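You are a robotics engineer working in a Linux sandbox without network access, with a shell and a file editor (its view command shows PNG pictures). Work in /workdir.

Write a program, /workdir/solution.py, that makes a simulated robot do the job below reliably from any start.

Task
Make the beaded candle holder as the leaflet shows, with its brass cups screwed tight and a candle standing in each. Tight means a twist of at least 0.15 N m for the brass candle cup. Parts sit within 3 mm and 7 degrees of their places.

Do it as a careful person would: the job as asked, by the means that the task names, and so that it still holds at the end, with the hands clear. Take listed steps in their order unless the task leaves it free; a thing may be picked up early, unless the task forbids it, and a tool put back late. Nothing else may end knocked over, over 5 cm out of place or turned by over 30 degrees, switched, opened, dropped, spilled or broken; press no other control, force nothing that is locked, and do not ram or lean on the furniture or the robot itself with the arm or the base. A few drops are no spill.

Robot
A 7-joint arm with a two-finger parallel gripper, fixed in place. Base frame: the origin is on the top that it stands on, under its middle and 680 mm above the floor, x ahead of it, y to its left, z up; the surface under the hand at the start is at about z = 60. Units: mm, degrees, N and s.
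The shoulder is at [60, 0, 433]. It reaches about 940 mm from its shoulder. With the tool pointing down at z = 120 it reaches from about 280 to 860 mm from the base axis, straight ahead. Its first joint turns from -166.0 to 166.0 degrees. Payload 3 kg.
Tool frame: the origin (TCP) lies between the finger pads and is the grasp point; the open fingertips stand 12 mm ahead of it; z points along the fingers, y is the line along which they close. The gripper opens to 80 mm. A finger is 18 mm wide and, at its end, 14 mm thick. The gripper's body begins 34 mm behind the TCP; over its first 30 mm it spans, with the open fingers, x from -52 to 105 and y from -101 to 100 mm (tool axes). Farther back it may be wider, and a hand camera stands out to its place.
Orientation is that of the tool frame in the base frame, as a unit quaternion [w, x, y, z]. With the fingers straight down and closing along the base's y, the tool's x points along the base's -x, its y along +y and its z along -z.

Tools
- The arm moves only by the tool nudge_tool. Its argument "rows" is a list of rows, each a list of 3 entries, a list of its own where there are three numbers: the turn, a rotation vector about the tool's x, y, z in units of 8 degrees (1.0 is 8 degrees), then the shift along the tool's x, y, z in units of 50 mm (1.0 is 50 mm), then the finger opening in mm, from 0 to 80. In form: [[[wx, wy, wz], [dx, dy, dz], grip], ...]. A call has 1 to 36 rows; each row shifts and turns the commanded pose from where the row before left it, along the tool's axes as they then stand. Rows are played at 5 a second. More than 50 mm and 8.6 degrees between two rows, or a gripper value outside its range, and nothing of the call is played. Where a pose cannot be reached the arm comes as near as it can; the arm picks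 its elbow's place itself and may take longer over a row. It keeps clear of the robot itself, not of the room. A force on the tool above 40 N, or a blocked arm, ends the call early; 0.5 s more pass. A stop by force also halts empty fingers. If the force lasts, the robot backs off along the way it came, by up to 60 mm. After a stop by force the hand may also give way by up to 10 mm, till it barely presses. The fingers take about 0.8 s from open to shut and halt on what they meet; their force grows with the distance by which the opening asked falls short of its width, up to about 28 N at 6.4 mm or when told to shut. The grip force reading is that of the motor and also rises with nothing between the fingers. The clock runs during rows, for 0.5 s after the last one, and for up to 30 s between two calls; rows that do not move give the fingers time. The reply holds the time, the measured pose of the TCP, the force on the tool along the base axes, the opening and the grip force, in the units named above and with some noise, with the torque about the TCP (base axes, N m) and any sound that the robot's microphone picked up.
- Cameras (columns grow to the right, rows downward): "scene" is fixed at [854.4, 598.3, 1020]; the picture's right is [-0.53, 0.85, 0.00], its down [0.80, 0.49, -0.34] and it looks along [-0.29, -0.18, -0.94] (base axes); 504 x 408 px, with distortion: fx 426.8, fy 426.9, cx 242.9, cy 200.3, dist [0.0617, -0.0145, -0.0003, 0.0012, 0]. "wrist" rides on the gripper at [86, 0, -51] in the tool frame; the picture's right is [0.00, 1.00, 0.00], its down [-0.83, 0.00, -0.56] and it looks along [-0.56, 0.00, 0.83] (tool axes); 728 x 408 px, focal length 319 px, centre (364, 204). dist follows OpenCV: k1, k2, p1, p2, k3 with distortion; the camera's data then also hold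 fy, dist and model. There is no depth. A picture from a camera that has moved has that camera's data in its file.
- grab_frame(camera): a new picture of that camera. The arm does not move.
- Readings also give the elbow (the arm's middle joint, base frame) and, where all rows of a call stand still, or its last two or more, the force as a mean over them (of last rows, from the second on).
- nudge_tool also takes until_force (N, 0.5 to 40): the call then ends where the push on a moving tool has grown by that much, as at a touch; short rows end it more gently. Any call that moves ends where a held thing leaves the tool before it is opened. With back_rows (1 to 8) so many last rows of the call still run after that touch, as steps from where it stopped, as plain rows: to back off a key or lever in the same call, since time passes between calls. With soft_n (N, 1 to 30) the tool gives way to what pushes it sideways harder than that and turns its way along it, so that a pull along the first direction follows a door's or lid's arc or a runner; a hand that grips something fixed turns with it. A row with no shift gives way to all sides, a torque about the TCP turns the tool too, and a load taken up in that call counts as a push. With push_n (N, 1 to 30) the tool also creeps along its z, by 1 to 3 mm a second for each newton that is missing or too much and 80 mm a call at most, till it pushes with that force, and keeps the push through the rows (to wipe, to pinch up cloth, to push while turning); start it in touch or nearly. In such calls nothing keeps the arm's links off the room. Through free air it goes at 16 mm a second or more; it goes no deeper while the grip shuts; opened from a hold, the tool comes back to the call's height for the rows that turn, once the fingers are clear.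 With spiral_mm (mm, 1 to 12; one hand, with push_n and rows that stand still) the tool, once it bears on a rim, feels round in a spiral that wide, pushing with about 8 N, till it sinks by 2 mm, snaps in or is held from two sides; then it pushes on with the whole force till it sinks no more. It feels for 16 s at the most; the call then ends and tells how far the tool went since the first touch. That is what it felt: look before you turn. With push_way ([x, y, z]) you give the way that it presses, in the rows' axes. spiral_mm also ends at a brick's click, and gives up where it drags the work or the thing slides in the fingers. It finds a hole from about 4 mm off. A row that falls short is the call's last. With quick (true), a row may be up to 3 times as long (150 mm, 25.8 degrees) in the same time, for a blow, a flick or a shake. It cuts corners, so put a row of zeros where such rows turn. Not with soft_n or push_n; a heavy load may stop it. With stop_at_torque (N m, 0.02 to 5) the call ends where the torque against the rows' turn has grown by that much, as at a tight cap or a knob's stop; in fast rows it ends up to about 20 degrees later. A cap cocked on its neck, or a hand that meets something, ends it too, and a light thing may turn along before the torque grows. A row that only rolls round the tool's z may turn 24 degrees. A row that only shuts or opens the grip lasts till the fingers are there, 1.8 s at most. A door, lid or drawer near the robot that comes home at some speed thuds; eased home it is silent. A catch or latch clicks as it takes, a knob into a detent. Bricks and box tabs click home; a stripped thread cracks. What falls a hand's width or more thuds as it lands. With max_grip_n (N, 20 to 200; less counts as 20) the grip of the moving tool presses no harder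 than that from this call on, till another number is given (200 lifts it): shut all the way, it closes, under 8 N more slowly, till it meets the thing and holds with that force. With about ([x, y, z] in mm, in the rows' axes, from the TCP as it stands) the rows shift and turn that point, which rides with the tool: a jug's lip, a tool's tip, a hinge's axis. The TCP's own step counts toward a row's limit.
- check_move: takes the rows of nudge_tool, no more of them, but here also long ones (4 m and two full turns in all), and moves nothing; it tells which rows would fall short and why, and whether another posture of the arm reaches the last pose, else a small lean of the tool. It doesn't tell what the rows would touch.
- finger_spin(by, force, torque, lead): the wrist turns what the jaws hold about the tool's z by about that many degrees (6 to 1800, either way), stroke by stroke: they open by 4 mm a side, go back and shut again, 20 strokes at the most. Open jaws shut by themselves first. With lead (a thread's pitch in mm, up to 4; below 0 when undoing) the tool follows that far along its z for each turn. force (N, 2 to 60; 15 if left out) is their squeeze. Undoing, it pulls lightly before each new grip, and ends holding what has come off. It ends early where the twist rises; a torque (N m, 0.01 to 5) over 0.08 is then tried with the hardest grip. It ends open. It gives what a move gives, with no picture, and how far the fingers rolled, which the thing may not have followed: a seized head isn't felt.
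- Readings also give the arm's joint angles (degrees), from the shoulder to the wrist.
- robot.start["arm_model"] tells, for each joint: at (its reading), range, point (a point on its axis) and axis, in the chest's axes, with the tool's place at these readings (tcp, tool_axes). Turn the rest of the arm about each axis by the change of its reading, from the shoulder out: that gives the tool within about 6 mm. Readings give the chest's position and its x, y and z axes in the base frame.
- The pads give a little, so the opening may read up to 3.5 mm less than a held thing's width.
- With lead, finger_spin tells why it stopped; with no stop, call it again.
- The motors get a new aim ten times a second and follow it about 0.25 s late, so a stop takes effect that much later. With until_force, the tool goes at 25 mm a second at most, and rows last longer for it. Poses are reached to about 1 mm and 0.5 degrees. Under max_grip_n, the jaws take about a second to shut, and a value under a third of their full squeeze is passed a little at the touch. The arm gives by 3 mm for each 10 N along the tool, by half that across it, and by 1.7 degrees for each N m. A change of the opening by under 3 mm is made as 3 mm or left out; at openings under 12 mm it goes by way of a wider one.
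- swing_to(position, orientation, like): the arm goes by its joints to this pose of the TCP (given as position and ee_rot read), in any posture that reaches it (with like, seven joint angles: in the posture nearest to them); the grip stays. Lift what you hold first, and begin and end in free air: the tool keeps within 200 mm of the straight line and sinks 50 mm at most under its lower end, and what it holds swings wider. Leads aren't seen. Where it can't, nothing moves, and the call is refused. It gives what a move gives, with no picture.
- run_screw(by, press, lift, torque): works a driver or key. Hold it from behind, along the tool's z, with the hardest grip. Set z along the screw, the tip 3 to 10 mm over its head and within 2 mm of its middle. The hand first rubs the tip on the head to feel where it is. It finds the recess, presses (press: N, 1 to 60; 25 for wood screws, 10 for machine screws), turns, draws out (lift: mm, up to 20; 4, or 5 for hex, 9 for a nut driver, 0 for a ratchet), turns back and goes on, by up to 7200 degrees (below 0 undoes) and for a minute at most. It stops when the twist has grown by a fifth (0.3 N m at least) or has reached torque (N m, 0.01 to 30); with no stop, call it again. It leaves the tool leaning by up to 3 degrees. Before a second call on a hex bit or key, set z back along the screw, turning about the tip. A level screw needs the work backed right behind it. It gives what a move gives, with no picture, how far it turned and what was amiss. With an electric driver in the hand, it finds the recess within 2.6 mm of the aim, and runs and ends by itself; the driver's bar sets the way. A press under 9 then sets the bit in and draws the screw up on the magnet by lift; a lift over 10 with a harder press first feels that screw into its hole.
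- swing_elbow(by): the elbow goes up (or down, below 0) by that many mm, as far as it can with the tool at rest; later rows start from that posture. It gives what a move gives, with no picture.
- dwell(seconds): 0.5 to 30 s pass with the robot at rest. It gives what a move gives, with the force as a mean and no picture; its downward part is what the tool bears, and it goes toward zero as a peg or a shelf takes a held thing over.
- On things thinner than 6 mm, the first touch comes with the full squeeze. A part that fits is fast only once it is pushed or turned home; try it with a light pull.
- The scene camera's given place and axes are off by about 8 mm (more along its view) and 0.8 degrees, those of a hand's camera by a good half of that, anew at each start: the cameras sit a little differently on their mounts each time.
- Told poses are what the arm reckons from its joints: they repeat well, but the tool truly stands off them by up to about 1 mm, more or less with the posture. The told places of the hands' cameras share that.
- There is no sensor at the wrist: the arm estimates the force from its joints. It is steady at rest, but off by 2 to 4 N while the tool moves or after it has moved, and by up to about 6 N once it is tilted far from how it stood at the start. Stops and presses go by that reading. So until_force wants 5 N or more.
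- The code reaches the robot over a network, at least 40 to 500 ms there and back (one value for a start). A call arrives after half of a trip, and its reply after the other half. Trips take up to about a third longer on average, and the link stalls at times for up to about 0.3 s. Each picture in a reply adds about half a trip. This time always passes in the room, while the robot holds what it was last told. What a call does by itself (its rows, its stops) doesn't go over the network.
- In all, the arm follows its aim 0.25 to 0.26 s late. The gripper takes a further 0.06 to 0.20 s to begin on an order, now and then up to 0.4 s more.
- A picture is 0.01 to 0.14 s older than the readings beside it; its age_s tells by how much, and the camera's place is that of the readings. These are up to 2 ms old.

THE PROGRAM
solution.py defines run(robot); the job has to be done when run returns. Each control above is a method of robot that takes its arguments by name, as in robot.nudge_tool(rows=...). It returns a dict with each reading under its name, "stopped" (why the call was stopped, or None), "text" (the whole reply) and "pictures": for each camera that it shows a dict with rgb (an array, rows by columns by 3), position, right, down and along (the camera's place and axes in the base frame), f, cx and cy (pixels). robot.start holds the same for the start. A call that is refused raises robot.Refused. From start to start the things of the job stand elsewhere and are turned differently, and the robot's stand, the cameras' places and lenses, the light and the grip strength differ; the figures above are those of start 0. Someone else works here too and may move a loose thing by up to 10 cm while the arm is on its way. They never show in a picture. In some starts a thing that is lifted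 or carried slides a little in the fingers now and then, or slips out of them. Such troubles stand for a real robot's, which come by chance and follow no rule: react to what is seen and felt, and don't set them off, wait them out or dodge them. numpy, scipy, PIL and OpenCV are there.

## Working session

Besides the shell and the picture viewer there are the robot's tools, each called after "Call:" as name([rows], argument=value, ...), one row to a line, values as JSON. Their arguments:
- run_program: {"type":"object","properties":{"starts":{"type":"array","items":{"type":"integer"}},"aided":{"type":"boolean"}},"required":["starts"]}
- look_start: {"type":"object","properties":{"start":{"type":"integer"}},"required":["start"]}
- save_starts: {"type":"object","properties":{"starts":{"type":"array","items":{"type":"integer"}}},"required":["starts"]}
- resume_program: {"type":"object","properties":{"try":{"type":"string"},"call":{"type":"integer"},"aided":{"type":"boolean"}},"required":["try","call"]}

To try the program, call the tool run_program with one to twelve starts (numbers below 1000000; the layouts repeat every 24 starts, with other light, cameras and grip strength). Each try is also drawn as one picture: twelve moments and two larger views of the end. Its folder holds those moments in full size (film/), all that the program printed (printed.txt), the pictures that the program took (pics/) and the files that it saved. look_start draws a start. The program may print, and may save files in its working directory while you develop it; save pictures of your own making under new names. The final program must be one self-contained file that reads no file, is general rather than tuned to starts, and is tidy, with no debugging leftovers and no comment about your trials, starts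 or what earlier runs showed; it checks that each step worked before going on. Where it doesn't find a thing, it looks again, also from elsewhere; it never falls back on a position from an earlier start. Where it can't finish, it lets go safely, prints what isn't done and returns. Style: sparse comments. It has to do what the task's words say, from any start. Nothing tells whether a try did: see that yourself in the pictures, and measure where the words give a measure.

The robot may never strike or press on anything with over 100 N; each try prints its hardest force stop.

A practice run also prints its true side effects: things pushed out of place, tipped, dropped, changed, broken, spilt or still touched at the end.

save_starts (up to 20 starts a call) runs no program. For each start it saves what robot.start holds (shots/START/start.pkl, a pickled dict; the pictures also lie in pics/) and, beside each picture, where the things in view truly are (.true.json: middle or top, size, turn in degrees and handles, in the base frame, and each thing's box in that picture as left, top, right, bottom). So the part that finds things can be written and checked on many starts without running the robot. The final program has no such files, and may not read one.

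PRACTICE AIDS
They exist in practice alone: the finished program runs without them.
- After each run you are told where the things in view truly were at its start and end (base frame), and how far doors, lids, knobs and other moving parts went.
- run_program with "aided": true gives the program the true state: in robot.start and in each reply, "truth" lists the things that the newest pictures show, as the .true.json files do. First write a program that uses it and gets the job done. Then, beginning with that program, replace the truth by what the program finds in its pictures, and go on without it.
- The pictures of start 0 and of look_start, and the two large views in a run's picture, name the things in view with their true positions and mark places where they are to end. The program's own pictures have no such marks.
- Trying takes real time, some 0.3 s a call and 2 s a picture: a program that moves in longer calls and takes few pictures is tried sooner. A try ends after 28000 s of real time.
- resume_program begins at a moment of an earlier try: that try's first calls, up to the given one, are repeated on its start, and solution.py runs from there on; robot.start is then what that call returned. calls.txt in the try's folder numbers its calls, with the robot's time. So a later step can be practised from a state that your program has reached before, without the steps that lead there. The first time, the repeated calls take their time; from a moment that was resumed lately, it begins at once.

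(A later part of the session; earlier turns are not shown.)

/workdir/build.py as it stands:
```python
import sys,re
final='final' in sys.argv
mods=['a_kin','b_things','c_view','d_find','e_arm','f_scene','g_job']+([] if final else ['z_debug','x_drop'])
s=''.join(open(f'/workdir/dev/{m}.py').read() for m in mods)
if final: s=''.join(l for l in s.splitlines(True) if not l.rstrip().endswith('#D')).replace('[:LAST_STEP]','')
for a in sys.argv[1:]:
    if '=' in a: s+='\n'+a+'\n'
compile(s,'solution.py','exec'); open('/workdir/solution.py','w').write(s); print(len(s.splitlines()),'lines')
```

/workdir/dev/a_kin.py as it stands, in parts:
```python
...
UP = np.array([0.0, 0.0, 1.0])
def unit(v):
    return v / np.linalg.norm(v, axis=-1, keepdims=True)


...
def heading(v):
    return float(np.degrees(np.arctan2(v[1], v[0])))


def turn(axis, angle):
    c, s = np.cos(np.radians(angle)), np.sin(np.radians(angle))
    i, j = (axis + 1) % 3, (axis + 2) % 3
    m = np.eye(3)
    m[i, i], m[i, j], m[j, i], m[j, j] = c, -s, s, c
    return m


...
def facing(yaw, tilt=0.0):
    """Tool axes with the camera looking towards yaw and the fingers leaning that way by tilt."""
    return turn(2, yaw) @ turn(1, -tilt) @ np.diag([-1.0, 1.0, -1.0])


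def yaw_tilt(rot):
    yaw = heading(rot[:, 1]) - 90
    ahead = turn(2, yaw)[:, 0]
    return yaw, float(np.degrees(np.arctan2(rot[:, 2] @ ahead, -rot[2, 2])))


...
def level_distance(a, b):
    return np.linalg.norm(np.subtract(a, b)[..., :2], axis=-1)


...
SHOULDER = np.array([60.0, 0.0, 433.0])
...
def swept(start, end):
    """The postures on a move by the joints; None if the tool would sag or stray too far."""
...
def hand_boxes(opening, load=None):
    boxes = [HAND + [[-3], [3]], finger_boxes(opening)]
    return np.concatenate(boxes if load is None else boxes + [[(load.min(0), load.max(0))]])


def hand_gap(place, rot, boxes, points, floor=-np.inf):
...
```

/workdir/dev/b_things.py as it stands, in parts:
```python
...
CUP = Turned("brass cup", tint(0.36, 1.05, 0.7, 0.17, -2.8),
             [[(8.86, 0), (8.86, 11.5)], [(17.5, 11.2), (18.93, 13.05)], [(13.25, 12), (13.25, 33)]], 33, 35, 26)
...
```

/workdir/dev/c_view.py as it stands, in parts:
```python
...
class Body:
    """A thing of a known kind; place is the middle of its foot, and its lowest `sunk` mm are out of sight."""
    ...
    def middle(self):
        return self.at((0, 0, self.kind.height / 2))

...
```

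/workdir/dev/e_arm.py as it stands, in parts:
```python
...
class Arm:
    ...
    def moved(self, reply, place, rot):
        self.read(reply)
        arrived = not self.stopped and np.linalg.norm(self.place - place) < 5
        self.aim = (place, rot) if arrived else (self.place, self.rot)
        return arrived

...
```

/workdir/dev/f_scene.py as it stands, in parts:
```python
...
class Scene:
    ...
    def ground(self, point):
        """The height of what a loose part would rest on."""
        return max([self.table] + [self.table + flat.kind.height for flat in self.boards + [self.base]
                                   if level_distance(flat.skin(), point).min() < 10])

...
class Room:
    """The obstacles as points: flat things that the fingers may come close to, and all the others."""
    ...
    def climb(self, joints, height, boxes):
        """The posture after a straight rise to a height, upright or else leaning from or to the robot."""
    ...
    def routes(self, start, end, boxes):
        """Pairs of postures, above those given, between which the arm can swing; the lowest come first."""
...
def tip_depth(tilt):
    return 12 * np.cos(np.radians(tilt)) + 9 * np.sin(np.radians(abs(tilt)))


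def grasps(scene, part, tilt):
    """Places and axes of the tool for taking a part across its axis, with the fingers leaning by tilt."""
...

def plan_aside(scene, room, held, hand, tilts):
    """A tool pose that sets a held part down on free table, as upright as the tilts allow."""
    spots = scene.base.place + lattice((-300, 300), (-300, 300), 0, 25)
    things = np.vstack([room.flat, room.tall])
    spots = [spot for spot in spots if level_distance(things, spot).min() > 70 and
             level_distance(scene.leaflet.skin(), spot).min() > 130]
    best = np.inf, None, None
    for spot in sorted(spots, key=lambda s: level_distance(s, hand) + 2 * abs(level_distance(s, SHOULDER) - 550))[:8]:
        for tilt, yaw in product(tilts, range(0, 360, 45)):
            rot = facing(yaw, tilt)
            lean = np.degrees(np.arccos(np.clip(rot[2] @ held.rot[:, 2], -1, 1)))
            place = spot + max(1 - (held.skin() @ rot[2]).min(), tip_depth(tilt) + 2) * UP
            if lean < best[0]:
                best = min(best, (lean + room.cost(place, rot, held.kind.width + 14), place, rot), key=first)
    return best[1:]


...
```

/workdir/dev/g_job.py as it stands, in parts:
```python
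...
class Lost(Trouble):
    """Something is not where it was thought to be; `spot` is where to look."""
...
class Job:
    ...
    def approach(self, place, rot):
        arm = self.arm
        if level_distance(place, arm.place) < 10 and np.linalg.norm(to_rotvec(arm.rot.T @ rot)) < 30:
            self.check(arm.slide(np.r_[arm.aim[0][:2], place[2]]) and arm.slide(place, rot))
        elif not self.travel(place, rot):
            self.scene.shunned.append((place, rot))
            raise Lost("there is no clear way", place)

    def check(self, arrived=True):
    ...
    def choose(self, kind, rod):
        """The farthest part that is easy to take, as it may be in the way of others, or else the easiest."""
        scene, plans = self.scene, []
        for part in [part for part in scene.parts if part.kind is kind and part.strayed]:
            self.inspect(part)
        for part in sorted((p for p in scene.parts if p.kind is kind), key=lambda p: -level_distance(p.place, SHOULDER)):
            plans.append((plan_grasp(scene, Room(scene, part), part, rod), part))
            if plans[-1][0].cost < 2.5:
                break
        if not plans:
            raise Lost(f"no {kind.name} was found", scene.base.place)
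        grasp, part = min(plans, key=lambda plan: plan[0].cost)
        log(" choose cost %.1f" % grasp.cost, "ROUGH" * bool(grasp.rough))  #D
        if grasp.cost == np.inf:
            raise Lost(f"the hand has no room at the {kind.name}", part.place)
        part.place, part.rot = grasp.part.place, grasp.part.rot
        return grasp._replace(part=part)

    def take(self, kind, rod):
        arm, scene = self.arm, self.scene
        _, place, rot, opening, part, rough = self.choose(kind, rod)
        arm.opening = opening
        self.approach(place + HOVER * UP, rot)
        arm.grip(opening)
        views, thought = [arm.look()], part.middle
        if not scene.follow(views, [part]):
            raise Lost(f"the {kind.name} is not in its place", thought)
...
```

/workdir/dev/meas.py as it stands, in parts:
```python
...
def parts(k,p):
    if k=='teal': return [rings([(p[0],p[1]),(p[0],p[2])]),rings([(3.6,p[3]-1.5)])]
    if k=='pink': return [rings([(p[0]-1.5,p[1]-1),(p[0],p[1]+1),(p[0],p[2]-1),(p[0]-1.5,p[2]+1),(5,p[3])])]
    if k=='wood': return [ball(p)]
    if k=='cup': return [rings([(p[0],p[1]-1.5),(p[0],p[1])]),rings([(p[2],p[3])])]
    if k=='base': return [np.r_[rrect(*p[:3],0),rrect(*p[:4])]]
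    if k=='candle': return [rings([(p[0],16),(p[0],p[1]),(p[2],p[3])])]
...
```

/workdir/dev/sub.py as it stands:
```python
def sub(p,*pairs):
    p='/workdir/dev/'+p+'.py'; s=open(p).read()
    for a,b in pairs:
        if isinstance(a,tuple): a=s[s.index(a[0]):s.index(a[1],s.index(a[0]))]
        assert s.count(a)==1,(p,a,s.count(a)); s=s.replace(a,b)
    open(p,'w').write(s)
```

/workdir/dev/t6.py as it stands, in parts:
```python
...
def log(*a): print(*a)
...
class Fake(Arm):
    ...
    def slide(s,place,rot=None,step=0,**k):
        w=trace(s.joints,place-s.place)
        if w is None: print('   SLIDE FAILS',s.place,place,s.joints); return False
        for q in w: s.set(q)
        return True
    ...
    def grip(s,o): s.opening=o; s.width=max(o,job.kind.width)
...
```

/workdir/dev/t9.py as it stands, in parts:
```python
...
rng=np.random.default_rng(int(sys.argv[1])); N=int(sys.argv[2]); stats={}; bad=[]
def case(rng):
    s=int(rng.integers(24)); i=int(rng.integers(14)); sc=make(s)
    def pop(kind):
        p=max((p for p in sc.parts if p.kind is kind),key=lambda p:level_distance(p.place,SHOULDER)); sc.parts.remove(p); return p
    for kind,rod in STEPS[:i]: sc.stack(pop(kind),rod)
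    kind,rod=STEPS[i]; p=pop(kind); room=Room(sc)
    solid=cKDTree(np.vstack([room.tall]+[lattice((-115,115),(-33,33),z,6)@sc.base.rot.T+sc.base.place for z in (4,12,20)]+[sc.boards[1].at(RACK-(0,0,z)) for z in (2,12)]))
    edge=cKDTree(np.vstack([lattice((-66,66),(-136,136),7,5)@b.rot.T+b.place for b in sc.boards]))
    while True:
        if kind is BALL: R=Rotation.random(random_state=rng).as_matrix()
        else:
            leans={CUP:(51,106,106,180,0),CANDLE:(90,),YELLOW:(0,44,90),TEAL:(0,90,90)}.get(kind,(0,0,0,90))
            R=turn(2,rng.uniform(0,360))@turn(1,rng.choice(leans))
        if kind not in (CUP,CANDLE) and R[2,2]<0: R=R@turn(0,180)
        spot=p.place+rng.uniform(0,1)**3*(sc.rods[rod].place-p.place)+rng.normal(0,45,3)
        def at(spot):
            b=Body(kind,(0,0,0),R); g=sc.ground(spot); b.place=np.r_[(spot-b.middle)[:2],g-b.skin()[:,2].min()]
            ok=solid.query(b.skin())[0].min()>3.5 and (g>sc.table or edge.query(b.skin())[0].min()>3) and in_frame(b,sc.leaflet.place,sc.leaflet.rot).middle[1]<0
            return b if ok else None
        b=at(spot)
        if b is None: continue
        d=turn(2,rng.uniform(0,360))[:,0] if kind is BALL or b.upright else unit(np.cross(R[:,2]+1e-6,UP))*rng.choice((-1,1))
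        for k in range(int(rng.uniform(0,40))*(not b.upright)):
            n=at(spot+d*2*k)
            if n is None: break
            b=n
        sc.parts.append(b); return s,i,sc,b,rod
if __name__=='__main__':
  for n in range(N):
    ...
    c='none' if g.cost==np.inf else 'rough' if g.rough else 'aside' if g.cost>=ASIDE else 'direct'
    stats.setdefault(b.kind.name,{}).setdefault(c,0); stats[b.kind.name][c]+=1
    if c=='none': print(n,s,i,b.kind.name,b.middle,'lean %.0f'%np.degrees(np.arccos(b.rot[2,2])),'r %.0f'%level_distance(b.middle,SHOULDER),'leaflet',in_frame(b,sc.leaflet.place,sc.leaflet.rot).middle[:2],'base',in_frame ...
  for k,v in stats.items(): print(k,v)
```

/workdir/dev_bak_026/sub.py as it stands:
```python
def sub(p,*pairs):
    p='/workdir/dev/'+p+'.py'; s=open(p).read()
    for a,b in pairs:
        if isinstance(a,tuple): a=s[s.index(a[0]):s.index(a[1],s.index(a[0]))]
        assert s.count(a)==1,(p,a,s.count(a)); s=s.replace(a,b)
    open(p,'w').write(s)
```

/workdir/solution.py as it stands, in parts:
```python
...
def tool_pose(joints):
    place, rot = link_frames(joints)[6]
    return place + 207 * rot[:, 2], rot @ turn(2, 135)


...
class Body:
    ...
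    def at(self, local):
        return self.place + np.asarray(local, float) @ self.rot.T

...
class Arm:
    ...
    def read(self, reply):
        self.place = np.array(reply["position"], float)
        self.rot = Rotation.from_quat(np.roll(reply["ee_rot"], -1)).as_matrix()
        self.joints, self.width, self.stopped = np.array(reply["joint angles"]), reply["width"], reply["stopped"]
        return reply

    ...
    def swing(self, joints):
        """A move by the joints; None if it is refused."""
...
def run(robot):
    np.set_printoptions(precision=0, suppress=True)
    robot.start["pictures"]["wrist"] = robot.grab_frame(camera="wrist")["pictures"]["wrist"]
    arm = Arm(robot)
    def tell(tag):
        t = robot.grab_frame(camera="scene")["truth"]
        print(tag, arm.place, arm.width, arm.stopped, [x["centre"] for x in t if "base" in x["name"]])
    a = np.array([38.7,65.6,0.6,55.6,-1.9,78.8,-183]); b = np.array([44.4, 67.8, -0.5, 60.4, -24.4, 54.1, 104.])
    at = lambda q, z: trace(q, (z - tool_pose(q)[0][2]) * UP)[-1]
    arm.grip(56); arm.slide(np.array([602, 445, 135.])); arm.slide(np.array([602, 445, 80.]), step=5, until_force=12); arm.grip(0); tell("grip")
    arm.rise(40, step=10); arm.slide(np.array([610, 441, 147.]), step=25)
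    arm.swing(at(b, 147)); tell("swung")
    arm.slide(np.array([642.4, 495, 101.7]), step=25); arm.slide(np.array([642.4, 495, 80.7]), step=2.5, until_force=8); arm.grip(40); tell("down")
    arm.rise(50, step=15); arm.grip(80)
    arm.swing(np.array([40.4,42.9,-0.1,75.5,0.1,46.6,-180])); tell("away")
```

Call:
resume_program(try="027_start28", call=768, aided=true)

```text
start 28: the program ran to its end; ended at 1336 s after 18 calls; force stops 0; side effects: none; picture: runs/031_start28/film.png
truly, at the start (base frame, mm): teal drum bead middle [695.0, 214.0, 80.0], turned 143.0 degrees; pink saucer bead middle [839.0, 287.0, 76.0], turned 143.0 degrees; wooden ball bead middle [738.0, 272.0, 83.0], turned 143.0 degrees; yellow faceted bead middle [710.0, 113.0, 79.0], turned 143.0 degrees; green saucer bead middle [391.0, 423.0, 76.0], turned 143.0 degrees; wooden ball bead middle [753.0, 171.0, 83.0], turned 143.0 degrees; teal drum bead middle [796.0, 229.0, 80.0], turned 143.0 degrees; pink saucer bead middle [781.0, 330.0, 76.0], turned 143.0 degrees; beeswax candle middle [462.0, 640.0, 111.0], turned 143.0 degrees; beeswax candle middle [419.0, 582.0, 111.0], turned 143.0 degrees; beeswax candle middle [376.0, 524.0, 111.0], turned 143.0 degrees; brass candle cup middle [520.0, 597.0, 85.0], turned 53.0 degrees; brass candle cup middle [477.0, 539.0, 85.0], turned 53.0 degrees; brass candle cup middle [434.0, 481.0, 85.0], turned 53.0 degrees; candle holder leaflet middle [389.0, 170.0, 193.0], turned 135.0 degrees; orange faceted bead middle [334.0, 466.0, 79.0], turned 143.0 degrees
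truly, at the end (base frame, mm): teal drum bead middle [471.0, 443.0, 96.0], turned 144.0 degrees; pink saucer bead middle [470.0, 442.0, 116.0], turned -80.0 degrees; wooden ball bead middle [527.0, 389.0, 167.0], turned -17.0 degrees; yellow faceted bead middle [527.0, 389.0, 125.0], turned -107.0 degrees; green saucer bead middle [527.0, 389.0, 144.0], turned 8.0 degrees; wooden ball bead middle [527.0, 389.0, 99.0], turned 165.0 degrees; teal drum bead middle [583.0, 335.0, 96.0], turned -35.0 degrees; pink saucer bead middle [583.0, 334.0, 116.0], turned -64.0 degrees; beeswax candle middle [446.0, 663.0, 111.0], turned 139.0 degrees; beeswax candle middle [399.0, 609.0, 111.0], turned 139.0 degrees; beeswax candle middle [352.0, 554.0, 111.0], turned 139.0 degrees; brass candle cup middle [644.0, 495.0, 77.0], turned -118.0 degrees; brass candle cup middle [583.0, 335.0, 144.0], turned 110.0 degrees; brass candle cup middle [447.0, 495.0, 77.0], turned 7.0 degrees; terrazzo candle base middle [527.0, 389.0, 124.0], turned 136.0 degrees; candle board middle [403.0, 558.0, 72.0], turned 139.0 degrees
grip [602. 445.  80.] 35.8 None [[584.0, 364.0, 124.0]]
swung [641. 496. 147.] 35.8 None [[527.0, 389.0, 124.0]]
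down [643. 495.  81.] 39.8 None [[527.0, 389.0, 124.0]]
away [663. 512. 322.] 80.0 None [[527.0, 389.0, 124.0]]
```

```bash
cd /workdir && ls runs/031_start28/film runs/029_start28/film; tail -19 runs/031_start28/calls.txt | tr '\n' ';'
```

```text
runs/029_start28/film:
00_1303s.png
01_1303s.png
02_1306s.png
03_1306s.png
04_1314s.png
05_1314s.png
06_1317s.png
07_1317s.png
08_1324s.png
09_1324s.png
10_1324s.png
11_1324s.png

runs/031_start28/film:
00_1303s.png
01_1303s.png
02_1312s.png
03_1312s.png
04_1322s.png
05_1322s.png
06_1326s.png
07_1326s.png
08_1336s.png
09_1336s.png
10_1336s.png
11_1336s.png
768 1305.0 s nudge_tool;769 1305.0 s grab_frame;770 1306.5 s nudge_tool;771 1307.5 s nudge_tool;772 1310.3 s nudge_tool;773 1311.5 s nudge_tool;774 1311.5 s grab_frame;775 1313.0 s nudge_tool;776 1314.0 s nudge_tool;777 1321.4 s swing_to;778 1321.5 s grab_frame;779 1322.5 s nudge_tool;780 1324.9 s nudge_tool;781 1325.9 s nudge_tool;782 1326.0 s grab_frame;783 1327.4 s nudge_tool;784 1328.6 s nudge_tool;785 1336.0 s swing_to;786 1336.1 s grab_frame;
```

```bash
cd /workdir && python3 - <<'EOF'
s=open('solution.py').read()
s=s[:s.index("    arm.swing(at(b, 147))")]+'''    q0 = arm.joints
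    for k in range(1, 7):
        arm.swing(q0 + (at(b, 147) - q0) * k / 6)
    tell("pieces")
    for k in range(5, -1, -1):
        arm.swing(q0 + (at(b, 147) - q0) * k / 6)
    tell("back")
    q = at(b, 147); place, rot = tool_pose(q)
    r = arm.read(robot.swing_to(position=place.tolist(), orientation=np.roll(Rotation.from_matrix(rot).as_quat(), 1).tolist(), like=q.tolist()))
    tell("whole"); print(r["text"][300:], [k for k in r])
'''
open('solution.py','w').write(s)
EOF
```

```text
(no output)
```

Call:
resume_program(try="027_start28", call=768, aided=true)

```text
start 28: the program ran to its end; ended at 1345 s after 24 calls; force stops 0; side effects: candle cup is still touched; picture: runs/032_start28/film.png
truly, at the start (base frame, mm): teal drum bead middle [695.0, 214.0, 80.0], turned 143.0 degrees; pink saucer bead middle [839.0, 287.0, 76.0], turned 143.0 degrees; wooden ball bead middle [738.0, 272.0, 83.0], turned 143.0 degrees; yellow faceted bead middle [710.0, 113.0, 79.0], turned 143.0 degrees; green saucer bead middle [391.0, 423.0, 76.0], turned 143.0 degrees; wooden ball bead middle [753.0, 171.0, 83.0], turned 143.0 degrees; teal drum bead middle [796.0, 229.0, 80.0], turned 143.0 degrees; pink saucer bead middle [781.0, 330.0, 76.0], turned 143.0 degrees; beeswax candle middle [462.0, 640.0, 111.0], turned 143.0 degrees; beeswax candle middle [419.0, 582.0, 111.0], turned 143.0 degrees; beeswax candle middle [376.0, 524.0, 111.0], turned 143.0 degrees; brass candle cup middle [520.0, 597.0, 85.0], turned 53.0 degrees; brass candle cup middle [477.0, 539.0, 85.0], turned 53.0 degrees; brass candle cup middle [434.0, 481.0, 85.0], turned 53.0 degrees; candle holder leaflet middle [389.0, 170.0, 193.0], turned 135.0 degrees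; orange faceted bead middle [334.0, 466.0, 79.0], turned 143.0 degrees
truly, at the end (base frame, mm): teal drum bead middle [561.0, 383.0, 96.0], turned -36.0 degrees; pink saucer bead middle [560.0, 382.0, 116.0], turned -65.0 degrees; beeswax candle middle [427.0, 689.0, 111.0], turned 130.0 degrees; beeswax candle middle [372.0, 643.0, 111.0], turned 130.0 degrees; beeswax candle middle [317.0, 597.0, 111.0], turned 130.0 degrees; brass candle cup middle [643.0, 495.0, 145.0], turned -118.0 degrees; brass candle cup middle [560.0, 383.0, 144.0], turned 109.0 degrees; brass candle cup middle [407.0, 529.0, 77.0], turned 75.0 degrees; terrazzo candle base middle [504.0, 437.0, 124.0], turned 136.0 degrees; bead board middle [745.0, 222.0, 67.0], turned 143.0 degrees; candle board middle [367.0, 593.0, 72.0], turned 130.0 degrees; purple drum bead middle [652.0, 155.0, 80.0], turned 143.0 degrees; orange faceted bead middle [262.0, 550.0, 79.0], turned 130.0 degrees; candle holder leaflet middle [389.0, 170.0, 193.0], turned 135.0 degrees
grip [602. 445.  79.] 36.0 None [[584.0, 364.0, 124.0]]
pieces [642. 496. 148.] 36.0 None [[584.0, 364.0, 124.0]]
back [609. 442. 146.] 36.0 None [[584.0, 364.0, 124.0]]
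whole [642. 496. 148.] 36.0 None [[504.0, 437.0, 124.0]]
est axes: [[1.0, 0.0, 0.0], [0.0, 1.0, 0.0], [0.0, 0.0, 1.0]] ['stopped', 'text', 'clock', 'position', 'ee_rot', 'contact_force', 'torque', 'width', 'gripper_force', 'joint angles', 'elbow', 'chest position', 'chest axes', 'truth', 'pictures']
```

```bash
cd /workdir && awk '$1>=1420 && $1<=1720' runs/027_start28/log.txt | grep -vE "caught|travel.*height (1[5-9].|2..) " | sed -E 's/ +/ /g; s/drift \[[^]]*\]//' | cut -c1-150 | head -50; echo; awk '$1>=1077 && $1<=1300' runs/027_start33/log.txt | grep -vE "caught" | sed -E 's/ +/ /g; s/drift \[[^]]*\]//' | cut -c1-150 | head -12
```

```text
1420 p172 search brass cup 1 best 0.88 [611. 500.1 75.8] [0.3 7.9 6.2] true [1. 0.9 1.2] tilt 52
1420 p172 choose cost 9.2 
1431 p172 travel [611.5 510.7 139.1] yaw -103 tilt 10 height 80 [ 33.9 68.4 19.2 53.6 -25.2 69.9 -204. ]
1433 p173 pre [0.2 0. 0. ] shows 1.00 true [0.8 0.8 1.2] tilt 52 
1437 p173 grip 26.6 [-0.2 0.2 0.5]
1447 p174 aim base [ 0. -0. -0.3] part [-0.2 0.4 -0.7] [0.2 0.8 0.2] shows [10. 5.3] w 26.6  true [ 0.6 -0. 0.2] tilt 8
1452 p174 put (0, 0) sunk 0.3 of 7.0 [-0.6 -0. ] [-0.3 1.2] stopped F [1.2, -2.8, 3.6]
1458 p177 aim base [ 0.1 -0.2 -0.2] part [ 0.4 0.6 -0.1] [0.4 2.2 0.2] shows [10. 5.6] w 26.4  true [ 0.7 -1.1 0.2] tilt 8
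1463 p177 put (0, 0) sunk 0.1 of 7.0 [0.2 0.1] [-0.8 1.3] stopped F [-0.6, -1.5, 3.5]
1470 p180 aim base [-0.4 -1.4 -0.2] part [ 0.1 0.3 -0.8] [0.3 2.1 0.2] shows [10. 5.8] w 25.8  true [ 1.7 -1. -0.4] tilt 8
1473 p180 put (1.2, 0) sunk -2.0 of 7.0 [0.3 0.2] [0.5 0.5] stopped F [0.3, -2.4, 1.9]
1480 p183 aim base [-0.1 0.1 -0.3] part [0. 0. 0.1] [0.2 0.9 0.1] shows [10. 5.8] w 25.8  true [ 1.6 -0.4 -0.5] tilt 6
1484 p183 put (-1.2, 0) sunk -2.0 of 7.0 [-0.2 -0.3] [ 0.1 -0. ] stopped F [1.9, -2.4, 1.5]
1491 p186 aim base [ 0.5 -0. -0.3] part [-0.1 -0. 0.1] [0.2 0.7 0.1] shows [10. 6.5] w 25.8  true [ 1.4 -0.2 -0. ] tilt 5
1496 p186 put (0, 1.2) sunk 0.6 of 7.0 [ 0.7 -0.2] [0.2 0.8] stopped F [2.7, 0.3, 1.4]
1503 p189 aim base [ 0.1 -0.8 -0.2] part [ 0.6 -0.1 -0.2] [0.2 1.6 0.1] shows [10. 5.5] w 25.8  true [ 1.4 -0.9 0.1] tilt 7
1506 p189 put (0, -1.2) sunk -1.9 of 7.0 [ 0.1 -0.1] [0.4 0.4] stopped F [1.4, -1.8, 1.1]
1513 p192 aim base [ 0.4 0.5 -0.1] part [-0. -0. 0.1] [0.2 0.8 0.1] shows [10. 5.2] w 25.8  true [ 1. -0.5 -0.2] tilt 6
1518 p192 put (2.4, 0) sunk -1.3 of 7.0 [ 0.7 -0.3] [ 0.8 -0. ] stopped F [1.3, -2.1, 2.4]
1524 p195 aim base [-0.1 -0.4 -0.1] part [ 0.1 -0. 0.1] [0.2 0.8 0.1] shows [10. 4.9] w 25.8  true [ 1.4 -1. -0.1] tilt 6
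1529 p195 put (-2.4, 0) sunk -0.9 of 7.0 [0.6 0.3] [-0.3 0.3] stopped F [1.8, -1.7, 2.3]
1541 p197 LOST the brass cup had to be put down
1560 p200 search brass cup 10 best 0.86 [641.4 306.2 74. ] [-0.3 -0.1 10. ] true [0.6 0.8 3. ] tilt 0
1570 p200 travel [660.5 316.8 205.7] yaw -152 tilt -5 height 147 [ 27.9 37. -0.1 101.3 0.1 36.7 -180. ]
1575 p201 travel [640.9 284.4 205.7] yaw 88 tilt -5 height 147 [ 26.2 34.9 0.8 102.8 -6.8 44.9 -56. ]
1580 p202 travel [622.7 317.5 205.7] yaw -32 tilt -5 height 147 [ 29.3 34.8 -0.7 103. 6.8 44.8 56. ]
1581 p203 search brass cup 1 best 0.89 [641.2 306.1 74.9] [-0. -0. 10.] true [0.8 0.9 2.1] tilt 0
1581 p203 choose cost 0.0 
1589 p203 travel [641.2 306.1 148.4] yaw -180 tilt 0 height 90 [ 27.5 41.9 0.3 101.2 -0.4 36.9 -152. ]
1591 p204 pre [-0.8 -0. 0. ] shows 0.96 true [1.6 0.9 2.1] tilt 0 
1595 p204 grip 25.6 [ 0.2 -0.1 -0.2]
1601 p205 aim base [ 0.2 -0.2 0.1] part [ 0.8 0.1 -1.2] [ 0.1 -1.1 0. ] shows [9.9 9.1] w 25.6  true [0.1 0.4 0.9] tilt 1
1606 p205 put (0, 0) sunk 2.5 of 7.0 [-0.1 0.4] [-0.1 0.4] stopped F [-0.4, -2.3, 1.3]
1609 p206 seen 1.00 [0.1 0.1 4.4] true [-0.2 1.1 1.1] tilt 0 base yaw 140.3
1609 p206 candle 0
1609 p206 choose cost 0.0 
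1612 p206 travel [437. 683.7 190. ] yaw -110 tilt 0 height 131 [ 61.3 61.5 -0.3 57.6 0.3 60.9 -189. ]
1614 p207 follow candle 0.97 [ 4.2 -3.3 0. ]
1614 p207 pre [ 4.2 -3.3 0. ] shows 0.97 true [-0.3 0.6 1. ] tilt 0 
1618 p207 grip 21.6 [ 0.1 -0.1 0.6]
1621 p207 travel [455.9 620. 189. ] yaw -110 tilt -6 height 130 [ 57.6 47.4 -0.5 85.5 2.9 41. -195. ]
1622 p207 DROP candle [449.8 616.1 189.5]
1623 p207 LOST the candle slipped out
1638 p210 search candle 10 best 0.92 [456.4 627. 110.7] [-0. -0. 10.] true [0.6 1. 0.3] tilt 0
1646 p210 travel [467.8 645.7 205.7] yaw -122 tilt -5 height 147 [ 57.8 51.7 -0.1 74.4 0.1 48.9 -180. ]
1651 p211 travel [467. 607.9 205.7] yaw -242 tilt -5 height 147 [ 57.7 49.4 -0.8 76.7 -4.5 56.4 -58. ]
1656 p212 travel [434.6 627.5 205.7] yaw -2 tilt -5 height 147 [57.6 49.3 0.9 77. 4.4 56.3 58. ]
1657 p213 search candle 1 best 0.91 [456.5 627.2 110.4] [ 0. 0. 10.] true [0.5 0.8 0.6] tilt 0
1657 p213 choose cost 0.0 
1660 p213 travel [456.5 627.2 190.4] yaw -30 tilt 0 height 132 [57.2 51.5 0.6 75.8 -0.6 52.6 88. ]

1077 p118 search brass cup 1 best 0.79 [612.7 25.8 16.2] [-9.6 -0.4 -2.7] true [ 1.3 -0.8 0.8] tilt 107
1077 p118 choose cost 12.2 
1082 p118 travel [599.7 25.3 71.1] yaw 2 tilt 20 height 72 [ 3. 42.2 -0.1 133.1 0.9 -15.3 0. ]
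1085 p119 pre [0.6 0.1 0. ] shows 0.86 true [ 0.7 -0.8 0.8] tilt 107 
1090 p119 grip 26.6 [ 0.2 -0.4 0.3]
1091 p119 VIA
1099 p119 travel [622.7 226.5 139.4] yaw -60 tilt -86 height 140 [ 2.4 66.5 0.3 76.1 64.9 102.4 33. ]
1100 p120 aim base [ 0.6 -0.9 0.1] part [ 0.4 0. -0.3] [-0. -0.7 -0.1] shows [ 6.8 10. ] w 26.6  true [ 0. 0.7 -0.9] tilt 1
1104 p120 put (0, 0) sunk 0.2 of 7.0 [0.2 0.1] [-0.2 -0.5] stopped F [-0.8, -3.1, 1.8]
1113 p123 aim base [-0.4 -2.3 -0.1] part [-0.7 -0.1 -0.6] [0. 0.6 0. ] shows [7.6 9.7] w 26.2  true [ 0.3 1.2 -0.9] tilt 1
1116 p123 put (0, 0) sunk 0.8 of 7.0 [ 0.1 -0.2] [0.9 0.4] stopped F [0.9, -1.7, -0.1]
1125 p126 aim base [-0. 0. -0.2] part [-0.3 0. 0.2] [-0. 0.4 -0. ] shows [ 7.8 10. ] w 26.2  true [ 0.2 0.3 -0.9] tilt 0
```

```bash
cd /workdir && cat > /tmp/ed.py <<'EOF'
import sys; sys.path.insert(0,'/workdir/dev')
from sub import sub
sub('a_kin',("from itertools import islice, product","from itertools import product"))
sub('e_arm',(("    def swing(","    def grip("),'''    def swing(self, goal):
        """A move by the joints, in short legs so that it keeps to the way planned; None if it is refused."""
        legs = int((abs(goal - self.joints) / (30, 30, 60, 30, 40, 40, 55)).max()) + 1
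        for joints in np.linspace(self.joints, goal, legs + 1)[1:]:
            place, rot = tool_pose(joints)
            quaternion = np.roll(Rotation.from_matrix(rot).as_quat(), 1)
            try:
                reply = self.robot.swing_to(position=place.tolist(), orientation=quaternion.tolist(), like=joints.tolist())
            except self.robot.Refused as e:  #D
                log("   REFUSED", self.joints, joints, str(e)[:150])  #D
                return None  #D
            except self.robot.Refused:
                return None
            log("   POSTURE", reply["joint angles"], joints) if abs(reply["joint angles"] - joints)[1:].max() > 15 and abs(joints[1]) > 8 else 0  #D
            if not self.moved(reply, place, rot):
                return False
        return True

'''))
sub('f_scene',(("    def routes(","HOVER = 55"),'''    def route(self, start, end, boxes):
        """The lowest pair of postures, above those given, between which the arm can swing."""
        for height in np.arange(min(tool_pose(joints)[0][2] for joints in (start, end)), self.floor + 480, 15):
            tops = [self.climb(joints, height, boxes) for joints in (start, end)]
            way = None if tops[0] is None or tops[1] is None else swept(*tops)
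            if way is not None and all(self.gap(joints, boxes) >= 15 for part in (way[::8], way) for joints in part):
                return tops
        return None


'''),
("if -100 < yaw_tilt(rot)[1] < 35:","if (-36 if held.kind is CUP else -100) < yaw_tilt(rot)[1] < 35:"))
sub('g_job',(("        arm = self.arm\n        for start, end in islice","    def approach("),'''        arm = self.arm
        route = room.route(arm.joints, goal, boxes)
        if route is None:
            return False
        shift = tool_pose(route[0])[0] - tool_pose(arm.joints)[0]
        if np.linalg.norm(shift) > 2:
            self.check(arm.slide(arm.aim[0] + shift, step=25))
        arrived = arm.swing(route[1])
        if arrived is not None:
            self.check(arrived)
        return bool(arrived)

'''))
EOF
python3 /tmp/ed.py && python3 build.py && grep -B3 -A3 "LOST" runs/025_start*/log.txt | sed -E 's/ +/ /g; s/runs.025_//; s/.log.txt//' | cut -c1-130
```

```text
1566 lines
start25- 78 p12 grip 28.6 [0.3 0.1 0.2]
start25- 80 p12 POSTURE [33.2, 25.3, -1.6, 152.2, -4.7, 2.4, -56.5] [ 29.5 28.8 0. 140.1 0.5 11.1 74. ]
start25- 83 p12 STOP the held thing left the tool; the commanded pose is now the measured one [396.8 211.9 97.2] 0.0
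start25: 83 p12 LOST the teal bead slipped out
start25- 90 p12 travel [429.1 233.1 261.8] yaw -148 tilt -15 height 262 [ 31.4 -3.6 0.9 158.9 0.1 9.7 -180. ]
start25- 95 p13 travel [399.1 173.8 261.8] yaw -268 tilt -15 height 262 [ 33.8 -6.6 -3. 153.9 -20.4 41.9 -45. ]
start25- 99 p14 travel [362.7 229.4 261.8] yaw -28 tilt -15 height 262 [ 31.3 -6.8 2.2 154.1 20.3 41.8 45. ]
--
start25- 125 p19 pre [ 0. -0.1 0. ] shows 0.99 drift [0. 0. 0.1]
start25- 129 p19 grip 29.1 [-0.5 -0.2 0.2]
start25- 130 p19 STOP stopped in row 4: the held thing left the tool; the commanded pose is now the measured one [435.9 71.5 89.9]
start25: 130 p19 LOST the teal bead slipped out
start25- 139 p19 travel [473.7 79.2 261.8] yaw -169 tilt -15 height 262 [ 10.3 -5.8 0.6 161.6 0.1 9.1 -180. ]
start25- 144 p20 travel [424.1 34.9 261.8] yaw 71 tilt -15 height 262 [ 10.8 -9. -1.6 156.7 -20.5 41.5 -45. ]
start25- 148 p21 travel [410.6 100. 261.8] yaw -49 tilt -15 height 262 [ 11.1 -9.2 1.1 156.9 20.3 41.5 45. ]
--
start25- 348 p43 choose cost 0.0
start25- 356 p43 travel [722.8 329. 77.1] yaw -40 tilt 0 height 167 [26.9 64.4 -0.7 70.2 0.8 45.4 66. ]
start25- 359 p44 follow green bead 0.29 [-2.1 -0.8 0. ]
start25: 359 p44 LOST the green bead is not in its place
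start25- 368 p44 travel [756.9 346.7 261.8] yaw -154 tilt -15 height 263 [ 26.5 44.8 -0.1 81.4 0.1 38.8 -180. ]
start25- 373 p45 travel [721.1 290.7 261.8] yaw 86 tilt -15 height 263 [ 27.4 46.5 -0.8 72.7 -13.2 69. -54. ]
start25- 378 p46 travel [690.5 349.7 261.8] yaw -34 tilt -15 height 262 [25.2 46.3 1.1 73.1 13. 68.8 54. ]
--
start25- 732 p62 pre [-0.3 -1.1 0. ] shows 0.77 true [0.3 0.4 0.4] tilt 0 drift [0. 0.1 0. ]
start25- 736 p62 grip 25.8 [0.1 0.1 0.3]
start25- 738 p62 STOP stopped in row 4: the held thing left the tool; the commanded pose is now the measured one [738.3 257.9 107.
start25: 738 p62 LOST the brass cup slipped out
start25- 747 p62 travel [773.8 272.1 261.8] yaw -159 tilt -15 height 262 [ 21. 42.1 -0.1 86.3 0.1 36.7 -180. ]
start25- 752 p63 travel [732.7 219.9 261.8] yaw 81 tilt -15 height 262 [ 20.9 43.4 0.4 78.2 -14.3 66.8 -53. ]
start25- 756 p64 travel [708. 281.6 261.8] yaw -39 tilt -15 height 262 [20.5 43.1 -0.1 78.6 14.2 66.6 53. ]
--
start25- 987 p79 pre [-0.3 0.3 0. ] shows 0.87 true [ 0.1 -0.4 -0.1] tilt 0 drift [-0.1 0. 0. ]
start25- 991 p79 grip 21.8 [0.5 0.1 0. ]
start25- 993 p79 STOP stopped in row 5: the held thing left the tool; the commanded pose is now the measured one [806.9 281.9 168.
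start25: 993 p79 LOST the candle slipped out
start25-1002 p79 travel [841.9 295.9 261.8] yaw -159 tilt -15 height 262 [ 20.8 59.3 -0.1 55.2 0.1 50.5 -180. ]
start25-1006 p80 travel [817.3 245. 261.8] yaw -254 tilt -15 height 261 [ 21. 64.3 0.7 42.3 -16.1 75.5 -80. ]
start25-1013 p81 travel [776.1 305.5 261.8] yaw -39 tilt -15 height 262 [19.1 69.6 2.3 31.3 10.7 86.9 58. ]
--
start41- 344 p37 pre [1.4 0. 0. ] shows 0.66 true [-0.5 -1.6 1.6] tilt 0 drift [0. 0. 0.1]
start41- 349 p37 grip 26.0 [-0.3 -0.4 0.9]
start41- 351 p37 STOP stopped in row 4: the held thing left the tool; the commanded pose is now the measured one [812.4 -6.8 129.8
start41: 351 p37 LOST the brass cup slipped out
start41- 358 p37 travel [851.2 -6.6 260.8] yaw -180 tilt -15 height 263 [ -0.5 47.5 -0. 76.7 0. 40.8 -180. ]
start41- 364 p38 travel [793.1 -39.7 260.8] yaw 60 tilt -15 height 263 [ -0.4 49.6 0.5 67.5 -14. 71.3 -54. ]
start41- 369 p39 travel [793.5 27.2 260.8] yaw -60 tilt -15 height 262 [-0.6 49.5 -0.5 67.5 14. 71.2 54. ]
--
start41- 923 p62 pre [2.1 0.4 0. ] shows 0.96 true [-1.1 -1.1 1.1] tilt 0 drift [0.1 0. 0. ]
start41- 928 p62 grip 22.0 [-1.5 -0.6 0. ]
start41- 928 p62 VIA
start41: 928 p62 LOST there is no clear way
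start41- 942 p62 travel [628.4 191. 260.8] yaw -161 tilt -15 height 261 [ 18.6 18. -0. 127.6 0. 19.4 -180. ]
start41- 948 p63 travel [584.3 140.8 260.8] yaw 79 tilt -15 height 262 [ 17.2 16.7 1. 122.4 -17.5 49.8 -48. ]
start41- 953 p64 travel [562.9 204.1 260.8] yaw -41 tilt -15 height 261 [ 19.9 16.7 -0.9 122.4 17.5 49.8 48. ]
```

```bash
cd /workdir && cat > /tmp/ed.py <<'EOF'
import sys; sys.path.insert(0,'/workdir/dev')
from sub import sub
sub('f_scene',("def plan_aside(",'''def plan_push(scene, room, part):
    """Start, shift and axes of the shut fingers for pushing a part to where it can be gripped."""
    kind, skin, best = part.kind, part.skin(), (np.inf, None, None, None)
    low, top = skin[:, 2].min(), skin[:, 2].max()
    things = np.vstack([room.flat, room.tall])
    things = things[(things[:, 2] > low + 4) & (level_distance(things, part.middle) < 220)][:, None]
    core = part.at(np.outer(np.linspace(8, kind.height - 8, 5), UP))
    for length, bearing in product((20, 40, 70, 110), heading(part.rot[:, 2]) + np.arange(0, 360, 30)):
        way = turn(2, bearing)[:, 0]
        clear = [level_distance(things, core + gone * way).min(initial=99) for gone in range(0, length + 1, 10)]
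        if length / 5 > best[0] or min(clear) < min(clear[0], kind.radius) - 3:
            continue
        moved = Body(kind, part.place + length * way, part.rot)
        moved.place[2] += min(0, scene.ground(moved.middle) - low)
        if all(room.cost(*pose, kind.width + 10) == np.inf for tilt in (0, -30, 20) for pose in grasps(scene, moved, tilt)):
            continue
        for side, tilt, bite in product(range(0, 360, 90), (0, -25, -45), (16, 10, 5)):
            start, rot = np.r_[part.middle[:2], top - bite + tip_depth(tilt)], facing(bearing + side, tilt)
            while hand_gap(start, rot, hand_boxes(0), skin) < 3:
                start -= 2 * way
            cost = length / 5 + 60 / bite + abs(tilt) / 10
            for gone in np.linspace(0, length + 4, 5):
                cost += room.cost(start + gone * way, rot, 0) / 5 if cost < best[0] else 0
            best = min(best, (cost, start, (length + 4) * way, rot), key=first)
    return best[1:]


def plan_aside('''))
sub('g_job',('''            raise Lost(f"the hand has no room at the {kind.name}", part.place)
''','''            self.push(part)
'''),
("    def take(self",'''    def push(self, part):
        """Pushes a part out of a spot where the fingers can't get round it."""
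        arm, scene = self.arm, self.scene
        start, shift, rot = plan_push(scene, Room(scene, part), part)
        if start is None:
            raise Lost(f"the hand has no room at the {part.kind.name}", part.middle)
        arm.grip(0)
        self.approach(start + HOVER * UP, rot)
        scene.shunned.append((start, rot))
        if arm.slide(start, step=5, until_force=10):
            arm.slide(start + shift, step=4, until_force=10)
            arm.slide(arm.aim[0] - 4 * unit(shift))
        log(" PUSH", start, shift, arm.place - start)  #D
        scene.parts.remove(part)
        scene.missing.append(part)
        raise Lost(f"the {part.kind.name} had to be pushed clear", part.middle + shift)

    def take(self'''))
sub('t9',("    stats.setdefault(b.kind.name,{})","""    if c=='none':
        t=time.time(); p=plan_push(sc,Room(sc,b),b)
        if p[0] is not None: c='push'; print('  push',b.kind.name,p[0],p[1],np.round(yaw_tilt(p[2])),'%.0fs'%(time.time()-t))
    stats.setdefault(b.kind.name,{})"""),("i=int(rng.integers(14))","i=int(rng.integers(int(sys.argv[3]),14))"))
EOF
python3 /tmp/ed.py; python3 dev/t9.py 3 110 11 > /tmp/a.txt 2>&1 & (cd /workdir; python3 dev/t9.py 4 200 0 > /tmp/b.txt 2>&1); wait; cat /tmp/a.txt /tmp/b.txt
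```

```text
0 19 11 candle [456. 791.  71.] lean 90 r 885 leaflet [ 392. -390.] base [ 392. -213.] board [ 207. -174.]
  push candle [380. 585.  92.] [-19.  15.   0.] [-218.  -45.] 4s
14 9 12 candle [805. 118.  11.] lean 90 r 754 leaflet [ 260. -290.] base [ 260. -112.] board [ 82. -61.]
23 0 11 candle [583. 421.  95.] lean 90 r 672 leaflet [  51. -217.] base [ 40. -41.] board [-209.   32.]
34 2 11 candle [616. 377.  95.] lean 90 r 672 leaflet [-103. -199.] base [-14. -33.] board [-259.   39.]
40 3 11 candle [980. 235.  11.] lean 90 r 950 leaflet [ 315. -112.] base [385. -45.] board [138.  70.]
65 1 13 candle [621. 261.  35.] lean 90 r 618 leaflet [  76. -148.] base [76. 31.] board [-147.   77.]
68 23 11 candle [563. 170.  11.] lean 90 r 531 leaflet [  18. -239.] base [ 18. -60.] board [-142.  -41.]
71 10 11 candle [969. -15.  11.] lean 90 r 909 leaflet [ 421. -347.] base [ 374. -195.] board [  93. -178.]
91 15 12 candle [863. 145.  11.] lean 90 r 816 leaflet [ 248. -235.] base [318. -85.] board [ 85. -84.]
92 16 11 candle [570. 394.  95.] lean 90 r 645 leaflet [  25. -176.] base [ 31. -12.] board [-190.   10.]
93 16 11 candle [696. 723.  71.] lean 90 r 963 leaflet [ 168. -497.] base [ 174. -334.] board [ -24. -301.]
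candle {'none': 11, 'aside': 21, 'direct': 27, 'rough': 50, 'push': 1}
20 9 13 candle [598. 204.  35.] lean 90 r 575 leaflet [  53. -205.] base [ 53. -26.] board [-125.   24.]
32 15 11 candle [501. 225.  35.] lean 90 r 495 leaflet [-116. -168.] base [-44.  -5.] board [-266.   34.]
  push candle [478. 630. 100.] [ 20. -13.   0.] [-32. -25.] 1s
190 12 10 brass cup [ 687. -115.  101.] lean 51 r 638 leaflet [  48. -180.] base [ 40. -17.] board [-173.    7.]
candle {'rough': 14, 'direct': 15, 'aside': 6, 'none': 2, 'push': 1}
brass cup {'direct': 9, 'aside': 19, 'rough': 11, 'none': 1}
teal bead {'rough': 11, 'direct': 13, 'aside': 2}
pink bead {'direct': 31, 'rough': 3, 'aside': 4}
wooden bead {'direct': 19, 'rough': 6}
green bead {'direct': 13, 'rough': 2, 'aside': 2}
yellow bead {'direct': 14, 'rough': 2}
```

```bash
cd /workdir && grep -c "def plan_push" dev/f_scene.py && cat > /tmp/r.py <<'EOF'
import sys
sys.argv=['x','3','0','11']
src=open('/workdir/dev/t9.py').read()
exec(src[:src.index("if __name__")])
ims=[]
for n in range(92):
    s,i,sc,b,rod=case(rng)
    if n in (14,68,91):
        im=np.full((500,500,3),255,np.uint8); room=Room(sc,b)
        for pts,col in ((room.flat,(180,180,180)),(room.tall,(0,0,200)),(b.skin(),(0,160,0))):
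            for p in pts: cv2.circle(im,(int(250+1.6*(p[0]-b.middle[0])),int(250-1.6*(p[1]-b.middle[1]))),1,col,-1)
        d=unit((SHOULDER-b.middle)[:2]); cv2.arrowedLine(im,(250,250),(int(250+60*d[0]),int(250-60*d[1])),(255,0,0),1)
        ims.append(im); pickle.dump((s,i,b.place,b.rot),open(f'/tmp/case{n}.pkl','wb'))
cv2.imwrite('/workdir/v/m.png',np.hstack(ims))
EOF
python3 /tmp/r.py
```

```text
1
```

View /workdir/v/m.png

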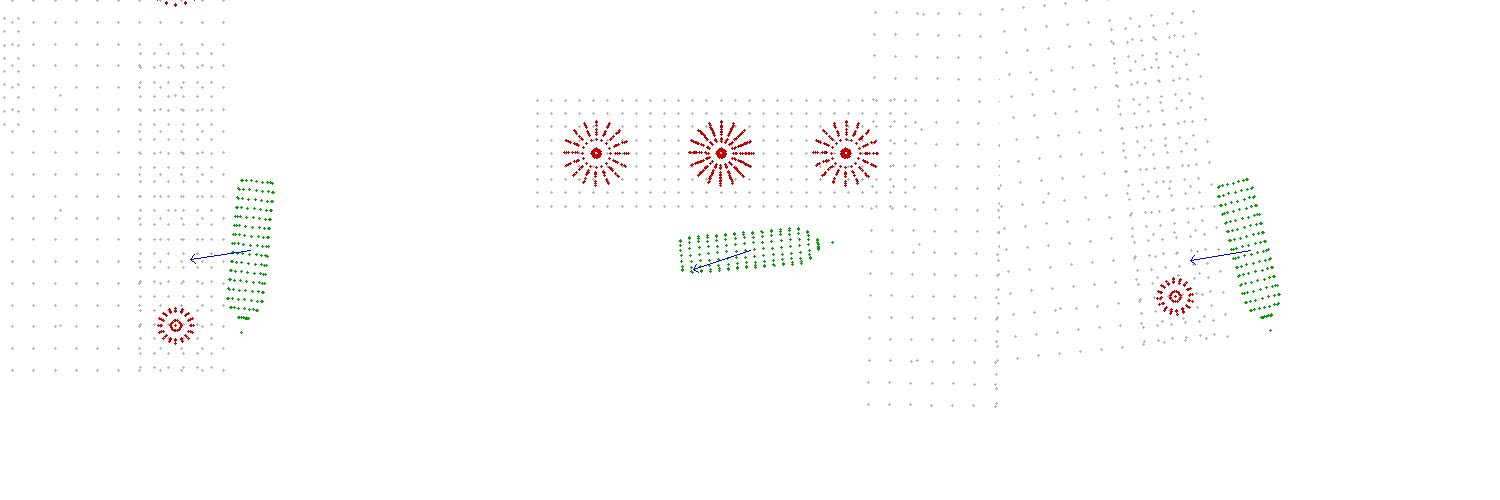

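```bash
cd /workdir && cat > /tmp/ed.py <<'EOF'
import sys; sys.path.insert(0,'/workdir/dev')
from sub import sub
sub('f_scene',("(20, 40, 70, 110)","(20, 40, 70, 110, 160)"),("part.middle) < 220)","part.middle) < 240)"),
("""        clear = [level_distance(things, core + gone * way).min(initial=99) for gone in range(0, length + 1, 10)]
""","""        clear = [level_distance(things, core + gone * way).min(initial=99) + 0.2 * min(gone, 40)
                 for gone in range(0, length + 1, 10)]
"""),("min(clear[0], kind.radius) - 3:","min(clear[0], kind.radius) - 2:"),
("np.linspace(0, length + 4, 5):\n                cost += room.cost(start + gone * way, rot, 0) / 5","np.linspace(0, length + 4, 8):\n                cost += room.cost(start + gone * way, rot, 0) / 8"))
EOF
python3 /tmp/ed.py; python3 dev/t9.py 3 110 11 > /tmp/a.txt 2>&1 & (cd /workdir; python3 dev/t9.py 5 110 11 > /tmp/b.txt 2>&1); wait; cat /tmp/a.txt /tmp/b.txt
```

```text
0 19 11 candle [456. 791.  71.] lean 90 r 885 leaflet [ 392. -390.] base [ 392. -213.] board [ 207. -174.]
  push candle [380. 585.  92.] [-19.  15.   0.] [-218.  -45.] 5s
14 9 12 candle [805. 118.  11.] lean 90 r 754 leaflet [ 260. -290.] base [ 260. -112.] board [ 82. -61.]
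23 0 11 candle [583. 421.  95.] lean 90 r 672 leaflet [  51. -217.] base [ 40. -41.] board [-209.   32.]
34 2 11 candle [616. 377.  95.] lean 90 r 672 leaflet [-103. -199.] base [-14. -33.] board [-259.   39.]
40 3 11 candle [980. 235.  11.] lean 90 r 950 leaflet [ 315. -112.] base [385. -45.] board [138.  70.]
65 1 13 candle [621. 261.  35.] lean 90 r 618 leaflet [  76. -148.] base [76. 31.] board [-147.   77.]
68 23 11 candle [563. 170.  11.] lean 90 r 531 leaflet [  18. -239.] base [ 18. -60.] board [-142.  -41.]
71 10 11 candle [969. -15.  11.] lean 90 r 909 leaflet [ 421. -347.] base [ 374. -195.] board [  93. -178.]
91 15 12 candle [863. 145.  11.] lean 90 r 816 leaflet [ 248. -235.] base [318. -85.] board [ 85. -84.]
92 16 11 candle [570. 394.  95.] lean 90 r 645 leaflet [  25. -176.] base [ 31. -12.] board [-190.   10.]
93 16 11 candle [696. 723.  71.] lean 90 r 963 leaflet [ 168. -497.] base [ 174. -334.] board [ -24. -301.]
candle {'none': 11, 'aside': 21, 'direct': 27, 'rough': 50, 'push': 1}
5 1 13 candle [904. 337.  11.] lean 90 r 909 leaflet [359. -71.] base [359. 107.] board [146.  57.]
  push candle [879.  51.  40.] [-24.   4.   0.] [-190.  -25.] 4s
20 3 11 candle [840. 245.  19.] lean 90 r 817 leaflet [ 175. -122.] base [245. -35.] board [-2. 56.]
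41 23 11 candle [569. 257.  35.] lean 90 r 570 leaflet [  24. -151.] base [24. 27.] board [-137.   47.]
46 14 13 candle [957. 102.  11.] lean 90 r 903 leaflet [ 412. -306.] base [362. -78.] board [131.  10.]
47 9 11 candle [499. 232.  35.] lean 90 r 496 leaflet [ -46. -176.] base [-46.   2.] board [-224.   53.]
  push candle [856. 135.  40.] [-42. -12.   0.] [-164.  -25.] 4s
  push candle [459. 611.  97.] [-8. 43.  0.] [-259.    0.] 3s
candle {'rough': 45, 'direct': 48, 'none': 5, 'aside': 9, 'push': 3}
```

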